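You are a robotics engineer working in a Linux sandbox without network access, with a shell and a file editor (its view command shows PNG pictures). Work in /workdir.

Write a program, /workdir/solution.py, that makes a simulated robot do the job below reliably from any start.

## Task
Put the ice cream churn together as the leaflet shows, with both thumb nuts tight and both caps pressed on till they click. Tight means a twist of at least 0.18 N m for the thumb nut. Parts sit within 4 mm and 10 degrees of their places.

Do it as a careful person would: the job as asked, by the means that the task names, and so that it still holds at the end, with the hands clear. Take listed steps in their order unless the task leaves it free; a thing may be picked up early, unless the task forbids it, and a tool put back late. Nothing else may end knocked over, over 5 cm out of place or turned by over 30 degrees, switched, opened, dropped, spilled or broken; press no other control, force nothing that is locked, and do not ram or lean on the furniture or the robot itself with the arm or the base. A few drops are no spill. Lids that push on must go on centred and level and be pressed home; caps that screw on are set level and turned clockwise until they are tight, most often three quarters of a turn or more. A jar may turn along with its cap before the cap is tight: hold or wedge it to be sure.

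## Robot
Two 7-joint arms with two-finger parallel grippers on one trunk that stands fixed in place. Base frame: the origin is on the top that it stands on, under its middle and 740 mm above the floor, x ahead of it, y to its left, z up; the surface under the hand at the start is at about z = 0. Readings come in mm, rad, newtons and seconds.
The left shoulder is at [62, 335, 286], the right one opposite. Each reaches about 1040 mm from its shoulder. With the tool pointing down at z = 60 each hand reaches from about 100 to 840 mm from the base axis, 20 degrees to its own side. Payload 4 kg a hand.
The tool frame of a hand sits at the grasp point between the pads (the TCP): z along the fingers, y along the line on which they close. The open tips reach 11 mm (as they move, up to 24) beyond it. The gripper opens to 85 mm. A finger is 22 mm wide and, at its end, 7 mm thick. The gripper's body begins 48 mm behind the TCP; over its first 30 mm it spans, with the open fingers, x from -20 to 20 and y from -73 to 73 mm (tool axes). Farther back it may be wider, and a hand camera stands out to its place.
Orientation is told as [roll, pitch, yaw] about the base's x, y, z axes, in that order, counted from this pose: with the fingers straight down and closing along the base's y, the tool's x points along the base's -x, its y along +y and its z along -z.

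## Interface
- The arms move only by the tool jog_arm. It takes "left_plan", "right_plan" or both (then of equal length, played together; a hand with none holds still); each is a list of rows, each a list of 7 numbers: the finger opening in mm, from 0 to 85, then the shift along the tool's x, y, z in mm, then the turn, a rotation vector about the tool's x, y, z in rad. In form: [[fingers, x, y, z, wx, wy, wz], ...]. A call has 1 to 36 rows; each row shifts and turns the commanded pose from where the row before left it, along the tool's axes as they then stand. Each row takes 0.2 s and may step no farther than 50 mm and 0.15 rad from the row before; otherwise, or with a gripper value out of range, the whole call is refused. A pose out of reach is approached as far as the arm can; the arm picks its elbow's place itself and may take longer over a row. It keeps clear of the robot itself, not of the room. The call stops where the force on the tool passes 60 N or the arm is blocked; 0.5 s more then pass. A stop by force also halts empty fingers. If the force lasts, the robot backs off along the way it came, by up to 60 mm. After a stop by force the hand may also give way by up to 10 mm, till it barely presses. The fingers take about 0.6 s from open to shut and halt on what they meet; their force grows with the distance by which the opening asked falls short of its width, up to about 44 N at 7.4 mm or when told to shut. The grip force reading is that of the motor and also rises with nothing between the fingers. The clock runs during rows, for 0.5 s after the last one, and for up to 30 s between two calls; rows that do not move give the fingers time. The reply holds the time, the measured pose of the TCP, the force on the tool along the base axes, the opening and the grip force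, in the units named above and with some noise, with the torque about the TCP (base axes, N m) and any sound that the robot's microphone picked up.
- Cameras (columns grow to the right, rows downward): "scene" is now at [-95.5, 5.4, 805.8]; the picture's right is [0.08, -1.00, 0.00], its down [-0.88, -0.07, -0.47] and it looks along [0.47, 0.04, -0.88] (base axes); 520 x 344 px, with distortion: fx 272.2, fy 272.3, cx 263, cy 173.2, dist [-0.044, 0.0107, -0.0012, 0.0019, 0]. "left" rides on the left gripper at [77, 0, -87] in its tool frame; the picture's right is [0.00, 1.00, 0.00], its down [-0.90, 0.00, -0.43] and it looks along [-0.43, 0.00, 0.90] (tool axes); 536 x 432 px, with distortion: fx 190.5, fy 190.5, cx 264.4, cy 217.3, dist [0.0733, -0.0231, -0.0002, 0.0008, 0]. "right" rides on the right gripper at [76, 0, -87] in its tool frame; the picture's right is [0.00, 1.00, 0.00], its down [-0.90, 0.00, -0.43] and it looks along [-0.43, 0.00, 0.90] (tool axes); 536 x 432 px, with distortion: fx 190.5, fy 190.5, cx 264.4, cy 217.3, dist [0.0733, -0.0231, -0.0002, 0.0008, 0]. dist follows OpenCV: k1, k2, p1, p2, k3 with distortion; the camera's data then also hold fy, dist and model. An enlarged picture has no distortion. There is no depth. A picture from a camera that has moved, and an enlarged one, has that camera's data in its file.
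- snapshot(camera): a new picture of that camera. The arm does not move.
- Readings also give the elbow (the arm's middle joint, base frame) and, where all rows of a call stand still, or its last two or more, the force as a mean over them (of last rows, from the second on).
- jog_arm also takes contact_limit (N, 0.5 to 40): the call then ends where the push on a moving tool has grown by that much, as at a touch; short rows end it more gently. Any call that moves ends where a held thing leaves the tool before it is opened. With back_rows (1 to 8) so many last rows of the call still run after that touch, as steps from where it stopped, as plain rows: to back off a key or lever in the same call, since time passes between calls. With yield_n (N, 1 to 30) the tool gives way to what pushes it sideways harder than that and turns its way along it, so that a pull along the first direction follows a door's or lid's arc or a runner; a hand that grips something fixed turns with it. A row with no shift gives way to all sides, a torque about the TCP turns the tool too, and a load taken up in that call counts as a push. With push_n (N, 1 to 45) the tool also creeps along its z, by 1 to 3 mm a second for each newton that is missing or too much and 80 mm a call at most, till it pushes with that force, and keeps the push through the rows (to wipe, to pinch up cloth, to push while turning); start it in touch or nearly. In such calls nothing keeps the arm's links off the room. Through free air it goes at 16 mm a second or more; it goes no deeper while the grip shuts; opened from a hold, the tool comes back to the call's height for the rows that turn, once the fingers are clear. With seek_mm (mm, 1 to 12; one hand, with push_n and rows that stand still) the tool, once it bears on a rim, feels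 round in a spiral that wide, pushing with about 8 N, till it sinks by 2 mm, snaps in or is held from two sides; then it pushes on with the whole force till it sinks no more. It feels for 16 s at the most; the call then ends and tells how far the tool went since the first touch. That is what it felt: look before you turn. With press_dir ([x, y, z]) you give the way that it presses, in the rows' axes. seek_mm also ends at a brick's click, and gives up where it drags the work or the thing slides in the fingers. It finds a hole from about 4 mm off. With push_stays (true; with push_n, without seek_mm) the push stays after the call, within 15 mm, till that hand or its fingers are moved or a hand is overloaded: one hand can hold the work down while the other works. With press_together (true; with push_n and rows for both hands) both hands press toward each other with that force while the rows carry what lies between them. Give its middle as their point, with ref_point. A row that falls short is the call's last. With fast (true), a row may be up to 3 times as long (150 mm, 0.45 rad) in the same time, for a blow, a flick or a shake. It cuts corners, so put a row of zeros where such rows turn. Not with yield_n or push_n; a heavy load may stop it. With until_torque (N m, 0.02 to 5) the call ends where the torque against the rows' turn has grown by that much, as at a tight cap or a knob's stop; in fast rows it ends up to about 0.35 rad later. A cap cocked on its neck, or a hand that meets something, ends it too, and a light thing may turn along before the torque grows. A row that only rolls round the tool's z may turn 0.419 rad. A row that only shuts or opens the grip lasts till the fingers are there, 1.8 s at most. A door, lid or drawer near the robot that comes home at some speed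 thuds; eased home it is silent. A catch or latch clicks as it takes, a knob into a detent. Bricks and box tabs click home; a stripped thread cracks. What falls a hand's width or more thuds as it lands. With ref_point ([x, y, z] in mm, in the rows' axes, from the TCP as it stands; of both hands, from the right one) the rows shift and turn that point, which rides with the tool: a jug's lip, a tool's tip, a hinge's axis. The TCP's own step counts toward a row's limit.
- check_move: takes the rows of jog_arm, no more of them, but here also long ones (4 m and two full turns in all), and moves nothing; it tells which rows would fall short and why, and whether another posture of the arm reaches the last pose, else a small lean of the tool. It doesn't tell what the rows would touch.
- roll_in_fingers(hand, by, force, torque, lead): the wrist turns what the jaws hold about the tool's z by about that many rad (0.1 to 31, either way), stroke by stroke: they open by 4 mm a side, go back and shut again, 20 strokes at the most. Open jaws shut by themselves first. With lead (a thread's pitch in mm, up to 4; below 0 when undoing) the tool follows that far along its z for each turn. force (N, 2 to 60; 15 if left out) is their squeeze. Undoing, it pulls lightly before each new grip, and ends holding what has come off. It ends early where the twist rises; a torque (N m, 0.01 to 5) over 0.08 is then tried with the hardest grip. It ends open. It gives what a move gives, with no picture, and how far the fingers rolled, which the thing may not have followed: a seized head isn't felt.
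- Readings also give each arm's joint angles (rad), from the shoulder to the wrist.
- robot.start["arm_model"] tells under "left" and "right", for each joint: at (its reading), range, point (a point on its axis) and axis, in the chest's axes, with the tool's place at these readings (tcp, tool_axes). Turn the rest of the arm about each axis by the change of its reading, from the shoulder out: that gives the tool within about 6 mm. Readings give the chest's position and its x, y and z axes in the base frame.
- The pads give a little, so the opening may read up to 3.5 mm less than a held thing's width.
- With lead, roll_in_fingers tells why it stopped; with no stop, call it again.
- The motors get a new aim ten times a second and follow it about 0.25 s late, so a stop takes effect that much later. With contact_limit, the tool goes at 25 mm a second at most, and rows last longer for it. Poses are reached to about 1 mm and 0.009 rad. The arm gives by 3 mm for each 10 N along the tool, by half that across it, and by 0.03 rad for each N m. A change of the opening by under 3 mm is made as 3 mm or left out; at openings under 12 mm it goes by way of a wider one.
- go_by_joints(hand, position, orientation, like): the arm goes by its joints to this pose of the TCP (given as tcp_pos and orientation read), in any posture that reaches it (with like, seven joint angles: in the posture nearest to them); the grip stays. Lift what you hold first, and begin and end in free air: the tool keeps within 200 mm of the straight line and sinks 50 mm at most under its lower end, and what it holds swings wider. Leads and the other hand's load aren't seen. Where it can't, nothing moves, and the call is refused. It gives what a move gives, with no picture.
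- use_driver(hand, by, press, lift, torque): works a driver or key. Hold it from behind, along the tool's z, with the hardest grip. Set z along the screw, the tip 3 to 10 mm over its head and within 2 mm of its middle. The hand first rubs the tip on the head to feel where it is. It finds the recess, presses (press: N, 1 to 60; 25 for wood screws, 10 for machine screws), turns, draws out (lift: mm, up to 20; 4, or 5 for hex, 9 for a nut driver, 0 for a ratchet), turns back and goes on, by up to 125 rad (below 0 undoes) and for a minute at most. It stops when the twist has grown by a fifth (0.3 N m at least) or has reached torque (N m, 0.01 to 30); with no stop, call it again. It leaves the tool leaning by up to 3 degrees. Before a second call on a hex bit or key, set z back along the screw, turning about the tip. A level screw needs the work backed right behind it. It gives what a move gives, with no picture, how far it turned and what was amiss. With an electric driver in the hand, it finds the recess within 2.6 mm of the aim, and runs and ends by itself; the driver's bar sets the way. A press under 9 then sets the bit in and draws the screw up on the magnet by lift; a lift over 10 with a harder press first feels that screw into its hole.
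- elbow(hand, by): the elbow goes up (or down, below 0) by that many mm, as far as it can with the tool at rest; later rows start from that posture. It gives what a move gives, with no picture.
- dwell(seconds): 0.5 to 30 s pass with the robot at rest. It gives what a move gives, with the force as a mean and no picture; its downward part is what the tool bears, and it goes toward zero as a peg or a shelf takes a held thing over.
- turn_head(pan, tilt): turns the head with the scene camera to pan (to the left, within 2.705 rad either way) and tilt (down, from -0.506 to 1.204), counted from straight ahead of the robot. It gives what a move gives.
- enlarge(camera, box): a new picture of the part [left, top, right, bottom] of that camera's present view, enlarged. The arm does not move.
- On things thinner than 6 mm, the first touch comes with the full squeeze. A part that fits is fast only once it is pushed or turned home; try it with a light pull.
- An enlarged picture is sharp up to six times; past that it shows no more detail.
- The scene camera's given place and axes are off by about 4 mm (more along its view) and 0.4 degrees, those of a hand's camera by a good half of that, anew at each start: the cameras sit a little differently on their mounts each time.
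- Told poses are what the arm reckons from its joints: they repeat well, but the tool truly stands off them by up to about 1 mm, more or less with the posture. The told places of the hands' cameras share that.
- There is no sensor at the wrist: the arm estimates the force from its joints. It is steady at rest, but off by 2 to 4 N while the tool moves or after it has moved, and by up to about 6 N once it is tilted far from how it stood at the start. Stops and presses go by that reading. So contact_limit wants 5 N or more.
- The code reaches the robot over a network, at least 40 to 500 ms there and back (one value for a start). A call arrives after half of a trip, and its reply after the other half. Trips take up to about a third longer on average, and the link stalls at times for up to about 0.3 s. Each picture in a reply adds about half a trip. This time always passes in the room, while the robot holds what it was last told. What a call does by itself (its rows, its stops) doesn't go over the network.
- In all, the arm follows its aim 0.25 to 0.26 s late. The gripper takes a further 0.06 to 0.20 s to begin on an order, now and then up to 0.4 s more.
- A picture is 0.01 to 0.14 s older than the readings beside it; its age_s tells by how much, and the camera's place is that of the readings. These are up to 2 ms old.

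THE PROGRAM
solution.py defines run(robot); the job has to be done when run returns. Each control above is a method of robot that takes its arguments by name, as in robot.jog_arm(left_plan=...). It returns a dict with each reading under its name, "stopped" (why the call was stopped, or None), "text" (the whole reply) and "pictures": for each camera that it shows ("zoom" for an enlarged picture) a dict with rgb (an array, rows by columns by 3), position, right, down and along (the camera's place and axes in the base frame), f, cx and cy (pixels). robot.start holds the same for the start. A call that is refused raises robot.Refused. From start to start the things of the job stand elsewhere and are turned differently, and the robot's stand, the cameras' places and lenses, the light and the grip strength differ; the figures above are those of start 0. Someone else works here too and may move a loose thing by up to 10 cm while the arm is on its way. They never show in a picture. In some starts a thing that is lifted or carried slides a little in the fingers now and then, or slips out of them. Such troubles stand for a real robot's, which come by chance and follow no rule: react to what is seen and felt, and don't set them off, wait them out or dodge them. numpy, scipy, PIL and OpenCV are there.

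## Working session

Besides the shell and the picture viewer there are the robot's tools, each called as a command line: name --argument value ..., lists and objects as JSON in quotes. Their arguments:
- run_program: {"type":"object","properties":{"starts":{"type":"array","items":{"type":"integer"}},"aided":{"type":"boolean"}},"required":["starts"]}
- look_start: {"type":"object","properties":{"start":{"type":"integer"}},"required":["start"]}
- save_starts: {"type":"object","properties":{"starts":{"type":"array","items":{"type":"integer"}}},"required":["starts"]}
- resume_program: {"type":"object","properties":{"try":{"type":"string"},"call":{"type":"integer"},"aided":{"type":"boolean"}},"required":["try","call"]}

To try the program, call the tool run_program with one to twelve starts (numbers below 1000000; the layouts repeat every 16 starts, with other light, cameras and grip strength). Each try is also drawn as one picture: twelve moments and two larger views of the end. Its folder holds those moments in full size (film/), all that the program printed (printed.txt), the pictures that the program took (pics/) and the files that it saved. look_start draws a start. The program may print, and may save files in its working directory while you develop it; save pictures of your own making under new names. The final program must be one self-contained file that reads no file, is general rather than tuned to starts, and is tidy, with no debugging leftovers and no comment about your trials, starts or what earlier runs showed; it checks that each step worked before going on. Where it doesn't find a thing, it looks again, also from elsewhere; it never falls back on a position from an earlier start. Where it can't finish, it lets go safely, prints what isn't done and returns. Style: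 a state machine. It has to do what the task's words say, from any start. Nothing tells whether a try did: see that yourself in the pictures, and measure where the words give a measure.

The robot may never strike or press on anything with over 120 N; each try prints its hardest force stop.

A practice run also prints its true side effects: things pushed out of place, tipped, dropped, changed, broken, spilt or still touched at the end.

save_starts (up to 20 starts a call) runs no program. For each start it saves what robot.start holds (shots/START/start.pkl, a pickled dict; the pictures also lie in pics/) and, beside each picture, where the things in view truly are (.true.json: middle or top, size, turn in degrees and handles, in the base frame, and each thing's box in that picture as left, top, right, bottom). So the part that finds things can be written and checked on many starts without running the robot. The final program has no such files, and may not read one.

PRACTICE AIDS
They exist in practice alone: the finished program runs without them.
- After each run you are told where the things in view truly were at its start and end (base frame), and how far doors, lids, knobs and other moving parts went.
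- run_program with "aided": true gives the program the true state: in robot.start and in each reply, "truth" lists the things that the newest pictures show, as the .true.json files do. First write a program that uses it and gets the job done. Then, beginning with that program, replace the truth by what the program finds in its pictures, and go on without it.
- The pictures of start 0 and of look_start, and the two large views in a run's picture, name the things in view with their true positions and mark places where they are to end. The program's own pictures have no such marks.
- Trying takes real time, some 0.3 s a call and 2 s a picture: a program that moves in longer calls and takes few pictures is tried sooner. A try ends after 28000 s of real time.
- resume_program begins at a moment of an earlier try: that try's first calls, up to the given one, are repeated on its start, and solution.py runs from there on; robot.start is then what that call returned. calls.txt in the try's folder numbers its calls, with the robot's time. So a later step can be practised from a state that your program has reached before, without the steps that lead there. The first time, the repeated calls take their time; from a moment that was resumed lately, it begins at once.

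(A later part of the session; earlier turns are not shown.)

```bash
cd /workdir && ls && wc -l src/*.py && cat build.sh && cat src/a_geom.py src/b_shapes.py
```

```text
__pycache__
build.sh
cal012.pkl
dev.py
dims.py
e1.py
ed.py
ex.py
lib0.py
log.txt
m.png
m1.py
m2.png
meas.py
mkbase.sh
mont.py
pics
plan_test.py
runs
shots
solution.py
src
src_old1
start0
t1.py
t10.py
t2.py
t3.py
t4.py
t5.py
t6.py
t7.py
t8.py
t9.py
tab.py
tail_base.py
tail_dev.py
tail_look.py
tail_x.py
why.py
   89 src/a_geom.py
  226 src/b_shapes.py
  203 src/c_fit.py
  116 src/d_parts.py
  335 src/e_hand.py
  509 src/g_job.py
 1478 total
#!/bin/bash
# usage: build.sh tailfile
cd /workdir
cat src/[a-y]_*.py "$@" > solution.py
python3 -m py_compile solution.py
"""Put the ice cream churn together as its leaflet shows.

Lengths are in mm and angles in rad. Poses are 4 x 4 matrices. A part's own frame has its origin
in the middle of its underside, z up, and x along its long side.
"""
import re
from itertools import islice

import cv2
import numpy as np
from scipy.optimize import least_squares
from scipy.spatial.transform import Rotation

UP = np.array([0.0, 0.0, 1.0])
TOOL_DOWN = np.diag([-1.0, 1.0, -1.0, 1.0])


# ---------------------------------------------------------------------------------- poses

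def pose(shift=(0, 0, 0), turn=(0, 0, 0)):
    matrix = np.eye(4)
    matrix[:3, :3] = cv2.Rodrigues(np.array(turn, float))[0]
    matrix[:3, 3] = shift
    return matrix


def upright(x, y, z=0.0, yaw=0.0):
    return pose((x, y, z), (0, 0, yaw))


def inverse(matrix):
    result = np.eye(4)
    result[:3, :3] = matrix[:3, :3].T
    result[:3, 3] = -matrix[:3, :3].T @ matrix[:3, 3]
    return result


def apply(matrix, points):
    return np.asarray(points, float) @ matrix[:3, :3].T + matrix[:3, 3]


def shifted(matrix, shift):
    result = matrix.copy()
    result[:3, 3] += shift
    return result


def raised(matrix, height):
    return shifted(matrix, UP * height)


def at_height(matrix, z):
    return raised(matrix, z - matrix[2, 3])


def turn_of(matrix):
    return Rotation.from_matrix(matrix[:3, :3]).as_rotvec()


def yaw_of(matrix):
    return np.arctan2(matrix[1, 0], matrix[0, 0])


def lean_of(matrix):
    return np.arccos(min(1.0, abs(matrix[2, 2])))


def wrap(angle, period=2 * np.pi):
    return (angle + period / 2) % period - period / 2


def apart(a, b):
    """The level distance between two poses."""
    return np.linalg.norm(a[:2, 3] - b[:2, 3])


def angle_between(a, b):
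    return np.linalg.norm(turn_of(inverse(a) @ b))


def heading(angle):
    return np.array([np.cos(angle), np.sin(angle), 0.0])


def tool_pose(point, facing, lean=0.0):
    """Fingers down at the point, the camera on the side `facing`, leaning away from the camera."""
    return upright(*point, facing + np.pi) @ TOOL_DOWN @ pose(turn=(0, lean, 0))


# ---------------------------------------------------------------------------------- shapes

class Shape:
    """The edges that a camera can see on a thing, and the convex solids that hide them."""

    def __init__(self):
        self.points, self.tangents, self.flanks, self.solids = [], [], [], []
        self.walls = []

    def ring(self, radius, z, at=(0, 0), span=(0, 2 * np.pi), step=1.2):
        count = int(np.clip(radius * (span[1] - span[0]) / step, 10, 90))
        angle = span[0] + (np.arange(count) + 0.5) * (span[1] - span[0]) / count
        cos, sin = np.cos(angle), np.sin(angle)
        self.points.append(np.c_[at[0] + radius * cos, at[1] + radius * sin, np.full(count, z)])
        self.tangents.append(np.c_[-sin, cos, np.zeros(count)])
        return self

    def line(self, start, end, step=1.2):
        start, end = np.array(start, float), np.array(end, float)
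        length = np.linalg.norm(end - start)
        count = int(np.clip(length / step, 3, 24))
        self.points.append(start + np.outer((np.arange(count) + 1) / (count + 1), end - start))
        self.tangents.append(np.tile((end - start) / length, (count, 1)))
        return self

    def oblong(self, half_x, half_y, z, at=(0, 0), step=1.2):
        corners = [(at[0] + i * half_x, at[1] + j * half_y, z)
                   for i, j in ((-1, -1), (1, -1), (1, 1), (-1, 1))]
        for start, end in zip(corners, corners[1:] + corners[:1]):
            self.line(start, end, step)
        return self

    def uprights(self, half_x, half_y, low, high, at=(0, 0)):
        for i, j in ((-1, -1), (1, -1), (1, 1), (-1, 1)):
            x, y = at[0] + i * half_x, at[1] + j * half_y
            self.line((x, y, low), (x, y, high), 3.0)
        return self

    def box(self, low, high):
        self.solids.append((np.r_[np.eye(3), -np.eye(3)], np.r_[high, np.negative(low)]))
        return self

    def prism(self, corners, low, high):
        corners = np.array(corners, float)
        sides = np.roll(corners, -1, 0) - corners
        normals = np.c_[sides[:, 1], -sides[:, 0]] / np.linalg.norm(sides, axis=1)[:, None]
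        self.solids.append((np.r_[np.c_[normals, np.zeros(len(corners))], [UP, -UP]],
                            np.r_[(normals * corners).sum(1), high, -low]))
        return self

    def turned(self, profile, at=(0, 0), flanks=True):
        """A round body with a convex profile of (radius, z), from the bottom up."""
        angle = np.arange(32) * np.pi / 16
        normals, offsets = [[UP, -UP]], [[profile[-1][1], -profile[0][1]]]
        for (r0, z0), (r1, z1) in zip(profile, profile[1:]):
            slope = (r0 - r1) / (z1 - z0)
            normal = np.c_[np.cos(angle), np.sin(angle), np.full(32, slope)] / np.hypot(1, slope)
            rim = np.c_[at[0] + r0 * np.cos(angle), at[1] + r0 * np.sin(angle), np.full(32, z0)]
            normals.append(normal)
            offsets.append((normal * rim).sum(1))
            if flanks and z1 - z0 > 3:
                self.flanks.append((np.array(at, float), r0, z0, r1, z1))
        self.solids.append((np.concatenate(normals), np.concatenate(offsets)))
        return self

    def wall(self, inner, outer, height):
        """The wall of an open round vessel."""
        self.walls.append((inner, outer, height))
        return self

    def outline(self, eye, screens=(), margin=0.6):
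        """Points and tangents of the edges seen from the eye; screens are (shape, pose) in the way."""
        contour = Shape()
        for at, r0, z0, r1, z1 in self.flanks:
            offset = eye[:2] - at
            reach = (r0 + (r1 - r0) * (eye[2] - z0) / (z1 - z0)) / max(np.linalg.norm(offset), 1e-6)
            if abs(reach) < 0.6:
                for sign in (-1, 1):
                    way = heading(np.arctan2(offset[1], offset[0]) + sign * np.arccos(reach))[:2]
                    contour.line((*(at + r0 * way), z0), (*(at + r1 * way), z1), 2.0)
        points = np.concatenate(self.points + contour.points)
        tangents = np.concatenate(self.tangents + contour.tangents)
        seen = ~self.hides(points, eye, -0.2)
        for shape, place in screens:
            back = inverse(place)
            seen &= ~shape.hides(apply(back, points), apply(back, eye), margin)
        return points[seen], tangents[seen]

    def hides(self, points, eye, margin):
        """Which of the lines from the points to the eye pass through one of the solids."""
        hidden = np.zeros(len(points), bool)
        for normals, offsets in self.solids:
            room = offsets + margin - points @ normals.T
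            rate = (eye - points) @ normals.T
            crossing = room / np.where(np.abs(rate) < 1e-9, 1e-9, rate)
            leave = np.where(rate > -1e-9, crossing, 1.0).min(1)
            enter = np.where(rate <= -1e-9, crossing, 0.0).max(1)
            hidden |= np.maximum(enter, 0.0) < np.minimum(leave, 1.0)
        for inner, outer, height in self.walls:
            share = (height - points[:, 2:]) / np.maximum(eye[2] - points[:, 2:], 1e-6)
            at_rim = np.linalg.norm((points + share * (eye - points))[:, :2], axis=1)
            inside = np.linalg.norm(points[:, :2], axis=1) < inner
            hidden |= (points[:, 2] < height - 1) & np.where(inside, at_rim > inner - 1, at_rim < outer + 1)
        return hidden


STUD_OFFSET, STUD_TOP, EAR_TOP, TUB_RIM, TUB_FLOOR = 99.0, 162.0, 138.0, 122.0, 12.0
BLADE_OFFSET, BLADE_TOP, BAR_TOP, SHAFT_TOP = 32.0, 80.0, 34.0, 166.0
SOCKET_TOP, PIN_OFFSET, PIN_TOP, CRANK_TOP = 27.0, 66.0, 74.0, 15.0
THREAD_PITCH, THREAD_LENGTH = 1.0, 6.0


def tub_shape():
    shape = Shape()
    for sign in (-1, 1):
        stud, ear = (sign * STUD_OFFSET, 0), (sign * 100.25, 0)
        shape.oblong(12.75, 15, EAR_TOP, ear).ring(2.0, STUD_TOP, stud)
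        shape.turned([(3, EAR_TOP), (3, STUD_TOP - 1.5), (2, STUD_TOP)], stud)
        shape.box((ear[0] - 12.75, -15, TUB_RIM), (ear[0] + 12.75, 15, EAR_TOP))
    return shape


def can_shape():
    shape = Shape().ring(46.9, 105.6).ring(49.6, 105.6)
    return shape.ring(5.5, SOCKET_TOP, step=1.0).ring(10.3, SOCKET_TOP, step=2.0).wall(47, 50, 105.6)


def dasher_shape():
    shape = Shape().oblong(2.7, 1.2, SHAFT_TOP, step=0.5).oblong(4, 2.5, SHAFT_TOP - 3.1, step=0.8)
    shape.uprights(4, 2.5, 139, SHAFT_TOP - 3.1).box((-4, -2.5, 138), (4, 2.5, SHAFT_TOP - 3.1))
    shape.turned([(5, BAR_TOP), (5, 136)])
    shape.oblong(44, 6, BAR_TOP, step=2.5).box((-44, -6, BAR_TOP - 8), (44, 6, BAR_TOP))
    for sign in (-1, 1):
        x = sign * BLADE_OFFSET
        shape.oblong(3.9, 0.7, BLADE_TOP, (x, 0), 0.8).oblong(5, 2, BLADE_TOP - 4, (x, 0))
        shape.box((x - 5, -2, BAR_TOP), (x + 5, 2, BLADE_TOP - 4))
    return shape


def scraper_shape():
    shape = Shape().oblong(5.4, 2.35, 57, step=0.8).oblong(11, 5.9, 57).oblong(11, 5.5, 0.3, step=0.5)
    return shape.uprights(10.3, 5.95, 0, 57).box((-10.5, -5.4, 0), (10.5, 5.4, 57))


def lid_shape():
    shape = Shape().ring(6.05, 25, step=0.7).ring(14.5, 25).ring(51.9, 9.4, step=4)
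    return shape.turned([(15, 11), (15, 25)], flanks=False).turned([(51, 6), (51, 9)], flanks=False)


def bridge_shape():
    shape = Shape().ring(5.9, 9.8)
    for sign in (-1, 1):
        at = (sign * STUD_OFFSET, 0)
        shape.ring(3.55, 9.8, at).ring(12.9, 9.8, at, (-sign * np.pi / 2, np.pi - sign * np.pi / 2), 2.5)
        for side in (-1, 1):
            shape.line((0, side * 21.2, 9.8), (at[0], side * 12.9, 9.8), 5)
    return shape.prism([(-111, -11), (0, -21), (111, -11), (111, 11), (0, 21), (-111, 11)], 0, 9.8)


def collar_shape():
    shape = Shape().ring(5.45, 8, step=0.7).ring(13, 7.6).ring(13, 0.9)
    return shape.turned([(13, 0), (13, 7.6)])


def nut_shape():
    shape = Shape().ring(3.3, 16, step=0.5).ring(12.15, 16).ring(13.15, 15).ring(13.15, 4.8)
    return shape.turned([(13.15, 4.8), (13.15, 15), (12.15, 16)])


def crank_shape():
    top = CRANK_TOP - 0.1
    shape = Shape().oblong(4.1, 2.6, top, step=0.6).ring(13, top, span=(np.pi / 2, 1.5 * np.pi))
    shape.ring(10, top, (PIN_OFFSET, 0), (-np.pi / 2, np.pi / 2))
    for side in (-1, 1):
        shape.line((0, side * 13, top), (PIN_OFFSET, side * 10, top), 3)
    shape.ring(1.5, PIN_TOP, (PIN_OFFSET, 0))
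    shape.turned([(4, top), (4, PIN_TOP - 4), (1.5, PIN_TOP)], (PIN_OFFSET, 0))
    return shape.prism([(-11, -12), (74, -9), (74, 9), (-11, 12)], 0, top)


def grip_shape():
    shape = Shape().ring(4.5, 50, step=0.6).ring(10.5, 50)
    return shape.turned([(10.5, 0), (12.9, 8), (13.9, 25), (12.9, 42), (10.5, 50)])


def shaft_cap_shape():
    shape = Shape().ring(8.3, 17).ring(11, 10.4).ring(11, 0.9)
    return shape.turned([(11, 0.9), (11, 10.4), (8.3, 17)])


def grip_cap_shape():
    shape = Shape().ring(6.05, 15, step=0.8).ring(8.05, 8.4, step=0.8).ring(8.05, 1, step=0.8)
    return shape.turned([(8.05, 1), (8.05, 8.4), (6.05, 15)])


def fingertip(gap):
    """How far the finger tips reach beyond the TCP at this opening."""
    return np.sqrt(57.15 ** 2 - (gap / 2 - 4.9) ** 2) - 32.6


def gripper_shape(gap):
    shape, tip = Shape(), fingertip(gap)
    for sign in (-1, 1):
        for inner, outer, half, low, high in ((0.6, 7, 11, tip - 37.5, tip),
                                              (7, 16, 8, tip - 45, tip - 6),
                                              (1, 36, 18, -90, tip - 39)):
            sides = sorted((sign * (gap / 2 + inner), sign * (gap / 2 + outer)))
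            shape.box((-half, sides[0], low), (half, sides[1], high))
    return shape.box((-20, -45, -100), (20, 45, -48))


def gripper_hull(gap):
    """Points on the outside of a hand, its camera and its wrist, in the tool's frame."""
    tip, points = fingertip(gap), []
    for half, y, z in ((11, gap / 2, tip), (11, gap / 2 + 7, tip), (8, gap / 2 + 15, tip - 7),
                       (14, gap / 2 + 23, tip - 39), (15, gap / 2 + 34, -40), (20, 0, -48), (20, 20, -48),
                       (15, 58 + gap / 6, -57), (15, 63 + gap / 9, -76)):
        points += [(x, sign * y, z) for x in (-half, 0, half) for sign in (-1, 1)]
    for x, half, z in ((-54, 17, -81), (-35, 17, -81), (62, 13, -91), (85, 13, -81), (98, 13, -102),
                       (80, 45, -122), (80, 45, -165)):
        points += [(x, y, z) for y in (-half, 0, half)]
    for radius, z in ((36, -85), (42, -140), (46, -200), (48, -260), (52, -320)):
        points += [radius * heading(angle) + UP * z for angle in np.arange(12) * np.pi / 6]
    return np.array(points, float)
```

```bash
cd /workdir && cat src/c_fit.py src/d_parts.py
```

```text
# ---------------------------------------------------------------------------------- pictures

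class View:
    """A picture with its camera's pose. For a hand's camera, `tool` is the pose of that hand."""

    def __init__(self, picture, tool=None, gap=None, mount=None):
        self.rgb = picture["rgb"]
        self.focal = np.array([picture["f"], picture.get("fy", picture["f"])])
        self.centre = np.array([picture["cx"], picture["cy"]])
        self.distortion = picture.get("dist")
        self.picture = picture
        if tool is None:
            axes = np.c_[picture["right"], picture["down"], picture["along"]]
            self.camera = pose(picture["position"], Rotation.from_matrix(axes).as_rotvec())
        else:
            self.camera = tool @ mount
        self.tool, self.gap = tool, gap
        self.blurred = {}

    def pixels(self, points):
        """Where points, given in the camera's frame, lie in the picture."""
        depth = np.maximum(points[..., 2], 1e-3)
        x, y = points[..., 0] / depth, points[..., 1] / depth
        if self.distortion is not None:
            k1, k2, p1, p2, k3 = self.distortion
            r2 = np.minimum(x * x + y * y, 3.2)
            scale = 1 + r2 * (k1 + r2 * (k2 + r2 * k3))
            x, y = (x * scale + 2 * p1 * x * y + p2 * (r2 + 2 * x * x),
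                    y * scale + p1 * (r2 + 2 * y * y) + 2 * p2 * x * y)
        return np.stack([x, y], -1) * self.focal + self.centre

    def project(self, points):
        return self.pixels(apply(inverse(self.camera), points))

    def covers(self, pixels, border=2):
        height, width = self.rgb.shape[:2]
        return ((pixels[..., 0] > border) & (pixels[..., 0] < width - 1 - border)
                & (pixels[..., 1] > border) & (pixels[..., 1] < height - 1 - border))

    def scale(self, point):
        """Pixels for each mm at the point."""
        return self.focal[0] / max(apply(inverse(self.camera), point)[2], 1.0)

    def colours(self, pixels, blur):
        """Lab colours at the pixels, in the picture blurred by so many pixels."""
        blur = round(blur, 1)
        if blur not in self.blurred:
            lab = cv2.cvtColor(self.rgb.astype(np.float32) / 255, cv2.COLOR_RGB2LAB)
            self.blurred[blur] = cv2.GaussianBlur(lab, (0, 0), blur)
        return sample(self.blurred[blur], pixels)


def sample(image, pixels):
    flat = pixels.reshape(-1, 2).astype(np.float32)
    grid = np.zeros((-(-len(flat) // 1024) * 1024, 2), np.float32)
    grid[:len(flat)] = flat
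    values = cv2.remap(image, grid.reshape(-1, 1024, 2), None, cv2.INTER_LINEAR,
                       borderMode=cv2.BORDER_REPLICATE)
    return values.reshape(len(grid), -1)[:len(flat)].reshape(*pixels.shape[:-1], -1)


class Edges:
    """The edges of a shape that one view should show, with their normals in its picture."""

    def __init__(self, shape, place, view, screens=(), camera=None, margin=0.6):
        camera = view.camera if camera is None else camera
        back = inverse(place)
        screens = [(other, back @ where) for other, where in screens]
        if view.tool is not None:
            screens.append((gripper_shape(view.gap), back @ view.tool))
        points, tangents = shape.outline(apply(back, camera[:3, 3]), screens, margin)
        into_camera = inverse(camera) @ place
        pixels = view.pixels(apply(into_camera, points))
        along = view.pixels(apply(into_camera, points + 0.1 * tangents)) - pixels
        length = np.linalg.norm(along, axis=1)
        self.scale = view.focal[0] / max(np.median(apply(into_camera, points)[:, 2]), 1) if len(points) else 1.0
        keep = view.covers(pixels, 4) & (length > 0.02 * self.scale)
        self.view, self.points, self.pixels = view, points[keep], pixels[keep]
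        self.along = along[keep] / length[keep, None]
        self.normals = self.along[:, ::-1] * (1, -1)

    def blur_at(self, place, mark, radius):
        """How many mm a mark on the shape can shift unnoticed, going by the edges near it."""
        close = np.linalg.norm(self.points - mark, axis=1) < radius
        points = apply(place, self.points[close])
        rates = np.array([((self.view.project(points + way) - self.pixels[close]) * self.normals[close]).sum(1)
                          for way in np.eye(3)[:2]])
        return 1 / np.sqrt(np.linalg.eigvalsh(rates @ rates.T)[0] + 0.01)

    def support(self, pixels, blur):
        """How well the picture shows these edges at each of several placings, from 0 to 1."""
        def contrast(way):
            step = way * max(1.0, blur)
            return np.linalg.norm(self.view.colours(pixels + step, blur)
                                  - self.view.colours(pixels - step, blur), axis=-1)
        across = np.maximum(contrast(self.normals) - contrast(self.along), 0)
        return (across / (across + 5)).sum(-1)

    def offsets(self, reach):
        """For each point, how many pixels away the nearest clear edge lies, and how clear it is."""
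        steps = np.arange(-np.ceil(reach) - 2, np.ceil(reach) + 2.1, 0.5)
        across = self.pixels[:, None] + steps[None, :, None] * self.normals[:, None]
        profile = sum(self.view.colours(across + k * self.along[:, None], 0.9) for k in (-1.5, 0, 1.5)) / 3
        slope = np.linalg.norm(profile[:, 4:] - profile[:, :-4], axis=-1)
        before, middle, after = slope[:, :-2], slope[:, 1:-1], slope[:, 2:]
        clarity = middle ** 2 / (middle ** 2 + 9)
        steps = steps[3:-3]
        merit = (middle >= before) * (middle > after) * clarity * np.exp(-0.5 * (steps / (0.7 * reach)) ** 2)
        rows, best = np.arange(len(merit)), merit.argmax(1)
        before, middle, after = before[rows, best], middle[rows, best], after[rows, best]
        fine = 0.25 * (before - after) / np.minimum(before - 2 * middle + after, -1e-6)
        return steps[best] + np.clip(fine, -0.3, 0.3), clarity[rows, best] * (merit[rows, best] > 0)


def adjust(shape, views, model, spread, screens=(), reaches=(5, 3.5, 2.5, 2, 1.5, 1.5), start=None):
    """Fit the parameters of model(parameters, view) -> (place, camera) to the edges in the views.

    `spread` is the likely size of each parameter. Returns them and the share of edges confirmed.
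    """
    spread = np.asarray(spread, float)
    values = np.zeros(len(spread)) if start is None else np.array(start, float)
    share = 0.0
    for reach in reaches:
        matrix, vector = np.diag(spread ** -2), -values / spread ** 2
        confirmed = expected = 0.0
        for view in views:
            place, camera = model(values, view)
            edges = Edges(shape, place, view, screens, camera)
            if len(edges.points) < 6:
                continue
            offsets, clarity = edges.offsets(reach)
            rates = []
            for nudge in np.diag(spread * 1e-2):
                place, camera = model(values + nudge, view)
                moved = view.pixels(apply(inverse(camera) @ place, edges.points))
                rates.append(((moved - edges.pixels) * edges.normals).sum(1) / nudge.sum())
            rates = np.array(rates).T
            weights = 0.5 * clarity / (1 + (offsets / (0.5 * reach)) ** 2)
            matrix = matrix + rates.T @ (rates * weights[:, None])
            vector = vector + rates.T @ (weights * offsets)
            confirmed += (clarity * (np.abs(offsets) < 1.2)).sum()
            expected += len(offsets)
        values = values + np.linalg.solve(matrix, vector)
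        share = confirmed / max(expected, 20)
    return values, share


def scan(shape, views, place, candidates, step, screens=()):
    """The best of candidate poses that lie about `step` mm apart around `place`."""
    total = np.zeros(len(candidates))
    for view in views:
        edges = Edges(shape, place, view, screens)
        if len(edges.points) < 6:
            continue
        blur = float(np.clip(0.5 * step * edges.scale, 0.9, 6))
        for first in range(0, len(candidates), 500):
            into_camera = inverse(view.camera) @ candidates[first:first + 500]
            points = edges.points @ into_camera[:, :3, :3].transpose(0, 2, 1) + into_camera[:, None, :3, 3]
            total[first:first + 500] += edges.support(view.pixels(points), blur)
    return candidates[total.argmax()]


def spaced(extent, step):
    return np.arange(-int(extent / step), int(extent / step) + 1) * step


def level_search(shape, views, place, extent, swing=0.0, screens=()):
    """Search for the shape within `extent` mm and `swing` rad of a pose, keeping its height."""
    size = np.sqrt((np.concatenate(shape.points)[:, :2] ** 2).sum(1).mean())
    step = max(extent / 8, 0.4)
    while True:
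        turns = [place @ upright(0, 0, 0, yaw) for yaw in spaced(swing, step / size)]
        candidates = np.array([shifted(turn, (x, y, 0)) for turn in turns
                               for x in spaced(extent, step) for y in spaced(extent, step)])
        place = scan(shape, views, place, candidates, step, screens)
        if step <= 0.4:
            return place
        extent, swing, step = 1.6 * step, min(swing, 1.6 * step / size), max(step / 2.5, 0.4)


def nudged(place, values, pivot):
    """A pose shifted along and turned about the axes of the frame `pivot`."""
    return pivot @ pose(values[:3], values[3:]) @ inverse(pivot) @ place


def settle_on_edges(shape, views, place, spread, screens=(), pivot=None):
    """Refine a pose. `spread` tells how far it may shift along and turn about the pivot's axes."""
    pivot = place if pivot is None else pivot
    values, share = adjust(shape, views, lambda values, view: (nudged(place, values, pivot), view.camera),
                           spread, screens)
    return nudged(place, values, pivot), share


def slide_search(shape, view, place, pivot):
    """Search for a shape that may have slid and swung between pads that close along the pivot's y."""
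    for extent, step, swing, turn in ((10, 1.25, 0.4, 0.04), (2, 0.5, 0.12, 0.015)):
        turns = [nudged(place, (0, 0, 0, 0, pitch, 0), pivot) for pitch in spaced(swing, turn)]
        candidates = np.array([shifted(turned, pivot[:3, :3] @ (x, 0, z)) for turned in turns
                               for x in spaced(extent, step) for z in spaced(extent, step)])
        place = scan(shape, [view], place, candidates, step)
    return place


# ---------------------------------------------------------------------------------- parts

ROUND = np.pi / 12
TALL, LEAFLET_TOP, RACK_TOP, RACK_PEGS = 2000.0, 265.0, 22.0, (105.0, 165.0)


class Kind:
    """What is known beforehand about one sort of part.

    `discs` (x, y, radius, top) cover its bulk. It looks the same after a turn by `period`.
    The fingers take it `width` apart, with their tips `tips` above its underside and `depth`
    below the top of what they pinch. `spots` are the ways to take it: (x, y, the side that the
    hand's camera is on).
    """

    def __init__(self, name, shape, discs, period, width=0, tips=0, depth=0, spots=((0, 0, 0),)):
        self.name, self.shape, self.period = name, shape, period
        self.discs = np.array(discs, float)
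        self.width, self.tips, self.depth, self.spots = width, tips, depth, spots
        self.opening = max(width + 12.0, 22.0)
        self.height = self.discs[:, 3].max()
        rims = np.array([(x, y, top) + radius * heading(angle) for x, y, radius, top in self.discs
                         for angle in np.arange(12) * np.pi / 6])
        self.hull = np.concatenate([rims, self.discs[:, :3]]) * (1, 1, 0)
        self.corners = np.concatenate([self.hull, rims])

    def holds(self, lean):
        """The poses that the tool can take on the part, in the part's frame."""
        sideways = 7 * np.clip(lean / 0.3, -1, 1)
        height = self.tips + 11 * abs(np.sin(lean))
        holds = [tool_pose((x, y, height) + sideways * heading(facing), facing, lean)
                 @ pose((0, 0, -fingertip(self.width))) for x, y, facing in self.spots]
        taller = self.discs[self.discs[:, 3] > self.tips + self.depth + 2]
        return [hold for hold in holds if clearance(apply(hold, gripper_hull(self.opening)), taller) > 3]


TUB = Kind("tub", tub_shape(), [(0, 0, 89, TUB_RIM)] + [
    disc for x in (-100, 100) for disc in ((x, 0, 19, EAR_TOP), (x, 0, 5, STUD_TOP))], np.pi)
CAN = Kind("cream can", can_shape(), [(0, 0, 50, 106)], ROUND, 4, 82, 24, [(0, -48, 0), (0, 48, 0)])
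DASHER = Kind("dasher", dasher_shape(), [(0, 0, 5, SHAFT_TOP)] + [
    disc for x in (-1, 1) for disc in ((x * 32, 0, 6, 80), (x * 37, 0, 9, 34), (x * 18, 0, 9, 34))],
    np.pi, 5, 140, 26)
SCRAPER = Kind("scraper", scraper_shape(), [(-5, 0, 8, 57), (5, 0, 8, 57)], np.pi, 12, 42, 15, [(-2, 0, 0)])
LID = Kind("lid", lid_shape(), [(0, 0, 52, 10), (0, 0, 15, 25)], ROUND, 30, 12.5, 12.5)
BRIDGE = Kind("bridge", bridge_shape(), [(x, 0, 21.5 - 0.08 * abs(x), 10) for x in np.linspace(-99, 99, 13)],
              np.pi, 42, 0.3, 9.7)
COLLAR = Kind("collar", collar_shape(), [(0, 0, 13, 8)], ROUND, 26, 0.2, 7.8)
NUT = Kind("thumb nut", nut_shape(), [(0, 0, 13, 16)], ROUND, 26, 3, 13)
CRANK = Kind("crank arm", crank_shape(), [(x, 0, 13 - x / 22, CRANK_TOP) for x in (0, 17, 33, 50, 66)]
             + [(PIN_OFFSET, 0, 4, PIN_TOP)], 2 * np.pi, 25, 1.5, 13.5,
             [(x, 0, facing) for x in (4, 19, 34) for facing in (0, np.pi)])
SHAFT_CAP = Kind("shaft cap", shaft_cap_shape(), [(0, 0, 11, 18)], ROUND, 22, 0.5, 17.5)
GRIP = Kind("crank grip", grip_shape(), [(0, 0, 14, 50)], ROUND, 28, 14, 36)
GRIP_CAP = Kind("grip cap", grip_cap_shape(), [(0, 0, 8, 16)], ROUND, 16, 0.4, 15.6)


class Part:
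    """One thing on the table and where it was last seen."""

    def __init__(self, kind, place):
        self.kind, self.place, self.fitted = kind, place, False
        self.misses = []

    def discs(self):
        discs = self.kind.discs
        tops = apply(self.place, discs[:, [0, 1, 3]])
        return np.c_[tops[:, :2], discs[:, 2], tops[:, 2]]


def turns_of(place, period):
    return [place @ upright(0, 0, 0, yaw) for yaw in np.arange(0, 2 * np.pi - 1e-6, period)]


def between_pads(in_hand, hold):
    """A part's pose in the tool's frame, once the closing fingers have centred and squared it."""
    centred = inverse(hold)
    centred[[0, 2], 3] = in_hand[[0, 2], 3]
    return centred


def near(discs, points, within):
    """Those discs that may lie within so many mm of the points."""
    low, high = points[:, :2].min(0), points[:, :2].max(0)
    return discs[np.linalg.norm(discs[:, :2] - np.clip(discs[:, :2], low, high), axis=1) < discs[:, 2] + within]


def level_gaps(points, discs):
    return np.hypot(points[:, :1] - discs[:, 0], points[:, 1:2] - discs[:, 1]) - discs[:, 2]


def clearance(points, discs):
    """How far the points stay beside or above the discs, up to 60 mm."""
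    discs = near(discs, points, 60)
    return np.maximum(level_gaps(points, discs), points[:, 2:] - discs[:, 3]).min(initial=60)


def headroom(points, discs, beside):
    """How far the points stay above the table and above those discs that they come near."""
    discs = near(discs, points, beside)
    close = level_gaps(points, discs) < np.where(discs[:, 3] < TALL, beside, 0)
    return (points[:, 2] - np.where(close, discs[:, 3], 0.0).max(1, initial=0)).min()


def rack_discs(start, way):
    """Discs that cover the rack, which runs one way from the dasher's hole, and its two pegs."""
    place = upright(*start[:2], 0, np.arctan2(way[1], way[0]))
    plank = [(*apply(place, (x, y, 0))[:2], 12, RACK_TOP) for x in np.linspace(-42, 200, 17) for y in (-20, 0, 20)]
    return plank + [(*apply(place, (x, 0, 0))[:2], 5, RACK_TOP + 46) for x in RACK_PEGS]


def leaflet_discs(place):
    """Discs that cover the leaflet's stand, which rises from its front edge at -y."""
    return [(*apply(place, (x, y, 0))[:2], 8.5, min(LEAFLET_TOP, 1.8 * (y + 104)))
            for x in np.linspace(-204, 204, 35) for y in np.linspace(-90, 90, 16)]
```

```bash
cd /workdir && cat src/e_hand.py
```

```text
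# ---------------------------------------------------------------------------------- hands

ROW_SHIFT, ROW_TURN, ROWS_PER_CALL = 46.0, 0.14, 36
UPPER_ARM, FOREARM, WRIST_BACK = 421.0, 314.0, 310.0
NEAREST, FARTHEST, WRIST_BEND, WRIST_TWIST = 252.0, 724.0, 1.97, 2.75
MAST, ELBOW_ASIDE = (-10.0, 0.0), [-1.5, 0.57, -1.38, 1.12, 0.57, 1.81, -0.44]


class Trouble(Exception):
    """A step did not go as it should."""


class Hand:
    """One arm with its gripper and camera, and the part that it holds, if any."""

    def __init__(self, robot, name, hands):
        self.robot, self.name, self.hands = robot, name, hands
        self.side, self.caps_home = 1 if name == "left" else -1, 0
        self.read(robot.start)
        self.shoulder = np.add(robot.start["chest position"], robot.start["arm_model"][name]["point"][1])
        self.aim, self.opening = self.tool.copy(), 85.0
        self.lens = View(robot.start["pictures"][name])
        self.mount, self.calibrated = inverse(self.tool) @ self.lens.camera, False
        self.load, self.in_hand, self.misreading, self.parked = None, None, None, False
        self.rest = self.from_polar((0.75 * self.side, 440, 410, 0, 0))

    # Readings and orders

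    def read(self, reply):
        self.tool = np.eye(4)
        self.tool[:3, :3] = Rotation.from_euler("xyz", reply[self.name + "_orientation"]).as_matrix()
        self.tool = shifted(self.tool @ TOOL_DOWN, reply[self.name + "_tcp_pos"])
        self.gap = reply[self.name + "_finger_gap"]
        self.force = np.array(reply[self.name + "_wrist_force"])
        self.joints = np.array(reply[self.name + "_joint angles"])
        self.elbow = np.array(reply[self.name + "_elbow"])
        sounds = " ".join(re.findall(r"heard: (.*)", reply["text"]))
        self.caps_home += sounds.count("snap") + sounds.count("click") - sounds.count("pop")

    def call(self, control, **arguments):
        reply = getattr(self.robot, control)(**arguments)
        for hand in self.hands.values():
            hand.read(reply)
        return reply

    def grips(self):
        """Whether the fingers are as far apart as the part that they should hold is wide."""
        width = self.load.kind.width
        return max(width - 4, width / 2) < self.gap < width + 3

    def plan(self, poses):
        rows, last = [], self.aim
        for target in poses:
            step = inverse(last) @ target
            rows.append([float(value) for value in (self.opening, *step[:3, 3], *turn_of(step))])
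            last = target
        return {self.name + "_plan": rows}

    def follow(self, poses, **options):
        """Move through poses that lie at most one row apart. Returns why it stopped early, if it did."""
        for first in range(0, len(poses), ROWS_PER_CALL):
            rows = poses[first:first + ROWS_PER_CALL]
            reply = self.call("jog_arm", **self.plan(rows), **options)
            stop = reply["stopped"] or ("out of reach" if "out of reach" in reply["text"] else None)
            self.aim = self.tool.copy() if stop else rows[-1]
            if self.load and ("left the tool" in reply["text"] or not self.grips()):
                raise Trouble(f"the {self.load.kind.name} slipped out of the {self.name} hand")
            if stop:
                return stop
        return None

    def move(self, poses):
        """Move through free air and come to rest."""
        stop = self.follow(poses + poses[-1:] * 2)
        if stop:
            raise Trouble(f"the {self.name} hand was stopped: {stop}")
        lag = inverse(self.tool) @ self.aim
        if np.linalg.norm(lag[:3, 3]) > 1.8 or np.linalg.norm(turn_of(lag)) > 0.015:
            self.aim = self.tool.copy()

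    def straight(self, target, step=ROW_SHIFT, start=None):
        start = self.aim if start is None else start
        shift, turn = target[:3, 3] - start[:3, 3], turn_of(inverse(start) @ target)
        count = max(1, int(np.ceil(max(np.linalg.norm(shift) / step, np.linalg.norm(turn) / ROW_TURN))))
        return [shifted(start @ pose(turn=turn * k / count), shift * k / count) for k in range(1, count + 1)]

    def go(self, target, step=20.0):
        self.move(self.straight(target, step))

    def go_exactly(self, target, point, tolerance=0.3):
        """Come down onto a pose until a point, given in the tool's frame, is right at its place."""
        aim = target
        for attempt in range(4):
            above = raised(aim, 4)
            self.move(self.straight(above, 12) + [above] + self.straight(aim, 2, above))
            miss = apply(target, point) - apply(self.tool, point)
            if np.linalg.norm(miss[:2]) < tolerance * (1 + 0.3 * attempt) and abs(miss[2]) < 1:
                break
            aim = shifted(self.aim, 0.8 * miss)

    def lower(self, z, step, limit):
        """Go straight down until the tool is at a height or touches something. Returns why it stopped."""
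        return self.follow(self.straight(raised(self.aim, z - self.tool[2, 3]), step), contact_limit=limit)

    def set_fingers(self, opening):
        self.opening = float(opening)
        self.follow([self.aim] * 3)

    def bring(self, place):
        """Bring the held part exactly to a pose."""
        self.go_exactly(place @ inverse(self.in_hand), self.in_hand[:3, 3])

    def load_place(self):
        return self.tool @ self.in_hand

    def lowest(self):
        """The height of the held part's underside, or of the finger tips if they reach lower."""
        return min(self.load_place()[2, 3], apply(self.tool, UP * fingertip(self.gap))[2])

    def let_go(self):
        """Open the fingers a little and draw them up, clear of the part."""
        kind, self.load = self.load.kind, None
        self.set_fingers(kind.width + 10)
        self.go(raised(self.aim, kind.depth + 38), 10)

    def roll(self, by, force, torque):
        """Turn what lies between the fingers clockwise. Returns how far, and whether it turned hard."""
        reply = self.call("roll_in_fingers", hand=self.name, by=by, force=force, torque=torque, lead=THREAD_PITCH)
        self.aim, self.opening = self.tool.copy(), float(self.gap)
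        return reply["fingers rolled"], "twist" in reply["text"] or "too hard" in reply["text"]

    # Reach

    def polar(self, tool):
        """Bearing and distance from the shoulder, height, the camera's side against that bearing, lean."""
        offset = tool[:2, 3] - self.shoulder[:2]
        bearing = np.arctan2(offset[1], offset[0])
        facing = np.arctan2(-tool[0, 1], tool[1, 1]) + np.pi
        lean = np.arctan2(tool[:3, 2] @ heading(facing), -tool[2, 2])
        return np.array([bearing, np.linalg.norm(offset), tool[2, 3], wrap(facing - bearing), lean])

    def from_polar(self, values):
        bearing, distance, z, twist, lean = values
        point = self.shoulder * (1, 1, 0) + distance * heading(bearing) + UP * z
        return tool_pose(point, bearing + twist, lean)

    def wrist_offset(self, tool):
        return apply(tool, (0, 0, -WRIST_BACK)) - self.shoulder

    def highest_elbow(self, tool):
        """Where the elbow is, counted from the shoulder, when it stands as high as it can."""
        wrist = self.wrist_offset(tool)
        span = np.linalg.norm(wrist)
        along = (span ** 2 + UPPER_ARM ** 2 - FOREARM ** 2) / (2 * span)
        upward = UP - wrist * wrist[2] / span ** 2
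        upward /= max(np.linalg.norm(upward), 1e-6)
        return wrist * along / span + upward * np.sqrt(max(UPPER_ARM ** 2 - along ** 2, 0))

    def spare_reach(self, tool):
        """Roughly how many mm the pose lies within the arm's range."""
        wrist = self.wrist_offset(tool)
        span = np.linalg.norm(wrist)
        bend = np.arccos(np.clip((wrist - self.highest_elbow(tool)) @ tool[:3, 2] / FOREARM, -1, 1))
        return min(span - NEAREST, FARTHEST - span, 300 * (WRIST_BEND - bend), np.hypot(*wrist[:2]) - 110)

    def effort(self, poses, hull, discs):
        """How awkward it is to take these poses among the discs; infinite where it cannot be done."""
        reach = min(self.spare_reach(tool) for tool in poses)
        twist = abs(self.polar(poses[0])[3])
        if reach < 0 or twist > WRIST_TWIST:
            return np.inf
        room = min(clearance(apply(tool, hull), discs) for tool in poses)
        if room < 2:
            return np.inf
        return 40 / (reach + 10) + 20 / room + 0.15 * twist ** 2 + max(0.0, 80 - self.passes_mast(poses[0])) / 8

    def passes_mast(self, tool):
        """How far the arm passes by the middle of the robot's mast, seen from above."""
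        wrist, mast = self.wrist_offset(tool)[:2], MAST - self.shoulder[:2]
        return np.linalg.norm(mast - wrist * np.clip(mast @ wrist / (wrist @ wrist), 0, 1))

    # Travel

    def hull(self):
        if self.load is None:
            return gripper_hull(self.opening)
        return np.concatenate([gripper_hull(self.gap), apply(self.in_hand, self.load.kind.hull)])

    def within_reach(self, station):
        """The station, moved toward or away from the shoulder as far as the arm's range asks."""
        station = station.copy()
        for _ in range(30):
            tool = self.from_polar(station)
            if self.spare_reach(tool) >= 0:
                break
            station[1] += 6 if np.linalg.norm(self.wrist_offset(tool)) < 480 else -6
        return station

    def leg(self, first, last, bulge=0.0):
        """Poses from one station to another, starting and ending gently."""
        change = last - first
        length = np.linalg.norm([change[0] * max(first[1], last[1]), change[1], change[2]]) + 2 * abs(bulge)
        turn = abs(change[0] + change[3]) + abs(change[4])
        rows = max(length / (0.8 * ROW_SHIFT), turn / (0.9 * ROW_TURN))
        if rows < 0.02:
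            return []
        speeds = np.r_[0.3, 0.7, np.ones(int(max(np.ceil(rows) - 2, 0))), 0.7, 0.3]
        poses = []
        for share in np.cumsum(speeds) / speeds.sum():
            station = first + share * change + (0, bulge * np.sin(np.pi * share), 0, 0, 0)
            poses.append(self.from_polar(self.within_reach(station)))
        return poses

    def routes(self, goal, discs, hull=None, start=None):
        """Ways up, round the shoulder and down to the goal that keep clear of the discs, best first."""
        hull = self.hull() if hull is None else hull
        first, last = self.polar(self.aim if start is None else start), self.polar(goal)
        if start is None and abs(first[3]) > 2:
            first[3] = abs(first[3]) * np.sign(-self.side * self.joints[6])
        for beside, above in ((100, 30), (50, 25), (20, 15)):
            for bulge in (0, -90, 90, -180, 180):
                top_first, top_last = first.copy(), last.copy()
                top_first[2] = top_last[2] = max(first[2], last[2])
                for _ in range(4):
                    across = self.leg(top_first, top_last, bulge) or [self.from_polar(top_first)]
                    lack = above - min(headroom(apply(tool, hull), discs, beside) for tool in across)
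                    if lack < 1 or lack > 500:
                        break
                    top_first[2] = top_last[2] = top_first[2] + lack
                poses = self.leg(first, top_first) + across + self.leg(top_last, last)
                if lack < 1 and all(self.spare_reach(tool) >= 0 and clearance(apply(tool, hull), discs) > 1
                                    for tool in poses[2:]):
                    yield self.in_rows(poses + [goal], start)

    def in_rows(self, poses, start=None):
        rows = [self.aim if start is None else start]
        for target in poses:
            rows += self.straight(target, start=rows[-1])
        return rows[1:]

    def can_follow(self, poses):
        """Ask the robot whether the arm gets through the poses."""
        picks = np.unique(np.linspace(0, len(poses) - 1, ROWS_PER_CALL).astype(int))
        try:
            reply = self.robot.check_move(**self.plan([poses[k] for k in picks]))
        except self.robot.Refused:
            return False
        return "every row is in reach" in reply["text"]

    def checked_route(self, goal, discs, onward=()):
        """The best way to the goal that the arm can follow and go on from, or None."""
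        return next((poses for poses in islice(self.routes(goal, discs), 4)
                     if self.can_follow(poses + list(onward))), None)

    def posture(self, tool):
        """The joint angles that give the pose with the elbow up."""
        bearing, _, _, twist, _ = self.polar(tool)
        elbow = self.highest_elbow(tool)
        upper, fore = (np.arctan2(link @ heading(bearing), link[2])
                       for link in (elbow, self.wrist_offset(tool) - elbow))
        return [-self.side * bearing, upper, 0, fore - upper, 0, np.pi - fore, -self.side * twist]

    def set_posture(self, joints):
        orientation = Rotation.from_matrix((self.rest @ TOOL_DOWN)[:3, :3]).as_euler("xyz")
        self.call("go_by_joints", hand=self.name, position=self.rest[:3, 3].tolist(),
                  orientation=orientation.tolist(), like=[float(angle) for angle in joints])
        self.aim = self.tool.copy()

    def withdraw(self, discs):
        """Go to the rest pose or, where no way leads there, at least high up."""
        if not self.parked:
            station = self.polar(self.aim)
            high = self.within_reach(np.r_[station[:2], self.rest[2, 3], station[3:]])
            self.follow(self.checked_route(self.rest, discs) or self.in_rows(self.leg(station, high)))
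            if self.tool[2, 3] < LEAFLET_TOP + 75:
                raise Trouble(f"the {self.name} hand does not get up")

    def park(self, discs):
        """Rest with the elbow turned aside, out of the other arm's way."""
        if not self.parked:
            self.withdraw(discs)
            self.set_posture(ELBOW_ASIDE)
            self.parked = True

    def get_ready(self, discs):
        """Bring the elbow back up if it is parked or has wandered off."""
        if self.parked or abs(self.joints[2]) > 1.0 or lean_of(self.tool) > 0.7:
            self.withdraw(discs)
            self.set_posture(self.posture(self.rest))
            self.parked = False

    def raise_elbow(self):
        lack = self.shoulder[2] + self.highest_elbow(self.tool)[2] - self.elbow[2]
        if lack > 15 and self.passes_mast(self.tool) > 110:
            self.call("elbow", hand=self.name, by=float(lack))
            self.move([self.aim])

    def travel(self, goal, discs):
        poses = self.checked_route(goal, discs)
        if poses is None:
            raise Trouble(f"the {self.name} hand has no free way")
        self.move(poses)
        self.raise_elbow()

    def rise(self, discs):
        """Go straight up, as far as the arm can, until hand and load are above what lies under them."""
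        self.aim = self.tool.copy()
        lack = 20 - headroom(apply(self.tool, self.hull()), discs[discs[:, 3] < TALL], 1)
        self.follow(self.straight(raised(self.aim, max(lack, 15)), 10))

    # Looking

    def view(self, picture):
        return View(picture, self.tool.copy(), self.gap, self.mount)

    def snapshot(self):
        return self.view(self.robot.snapshot(camera=self.name)["pictures"][self.name])

    def close_up(self, points, margin):
        """An enlarged picture of the points with a margin in mm round them."""
        points = apply(inverse(self.tool @ self.mount), np.atleast_2d(points))
        pixels = self.lens.pixels(points)
        box = frame_round(self.lens, pixels, margin * self.lens.focal[0] / max(points[:, 2].min(), 50))
        return self.view(self.robot.enlarge(camera=self.name, box=box)["pictures"]["zoom"])


def frame_round(lens, pixels, margin):
    """A box of the picture's own proportions that holds the pixels."""
    size = np.array(lens.rgb.shape[1::-1], float)
    low, high = np.clip([pixels.min(0) - margin, pixels.max(0) + margin], 0, size)
    extent = size * np.clip(((high - low) / size).max(), 1 / 6, 1)
    corner = np.clip((low + high - extent) / 2, 0, size - extent)
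    return [int(value) for value in (*corner, *(corner + extent))]
```

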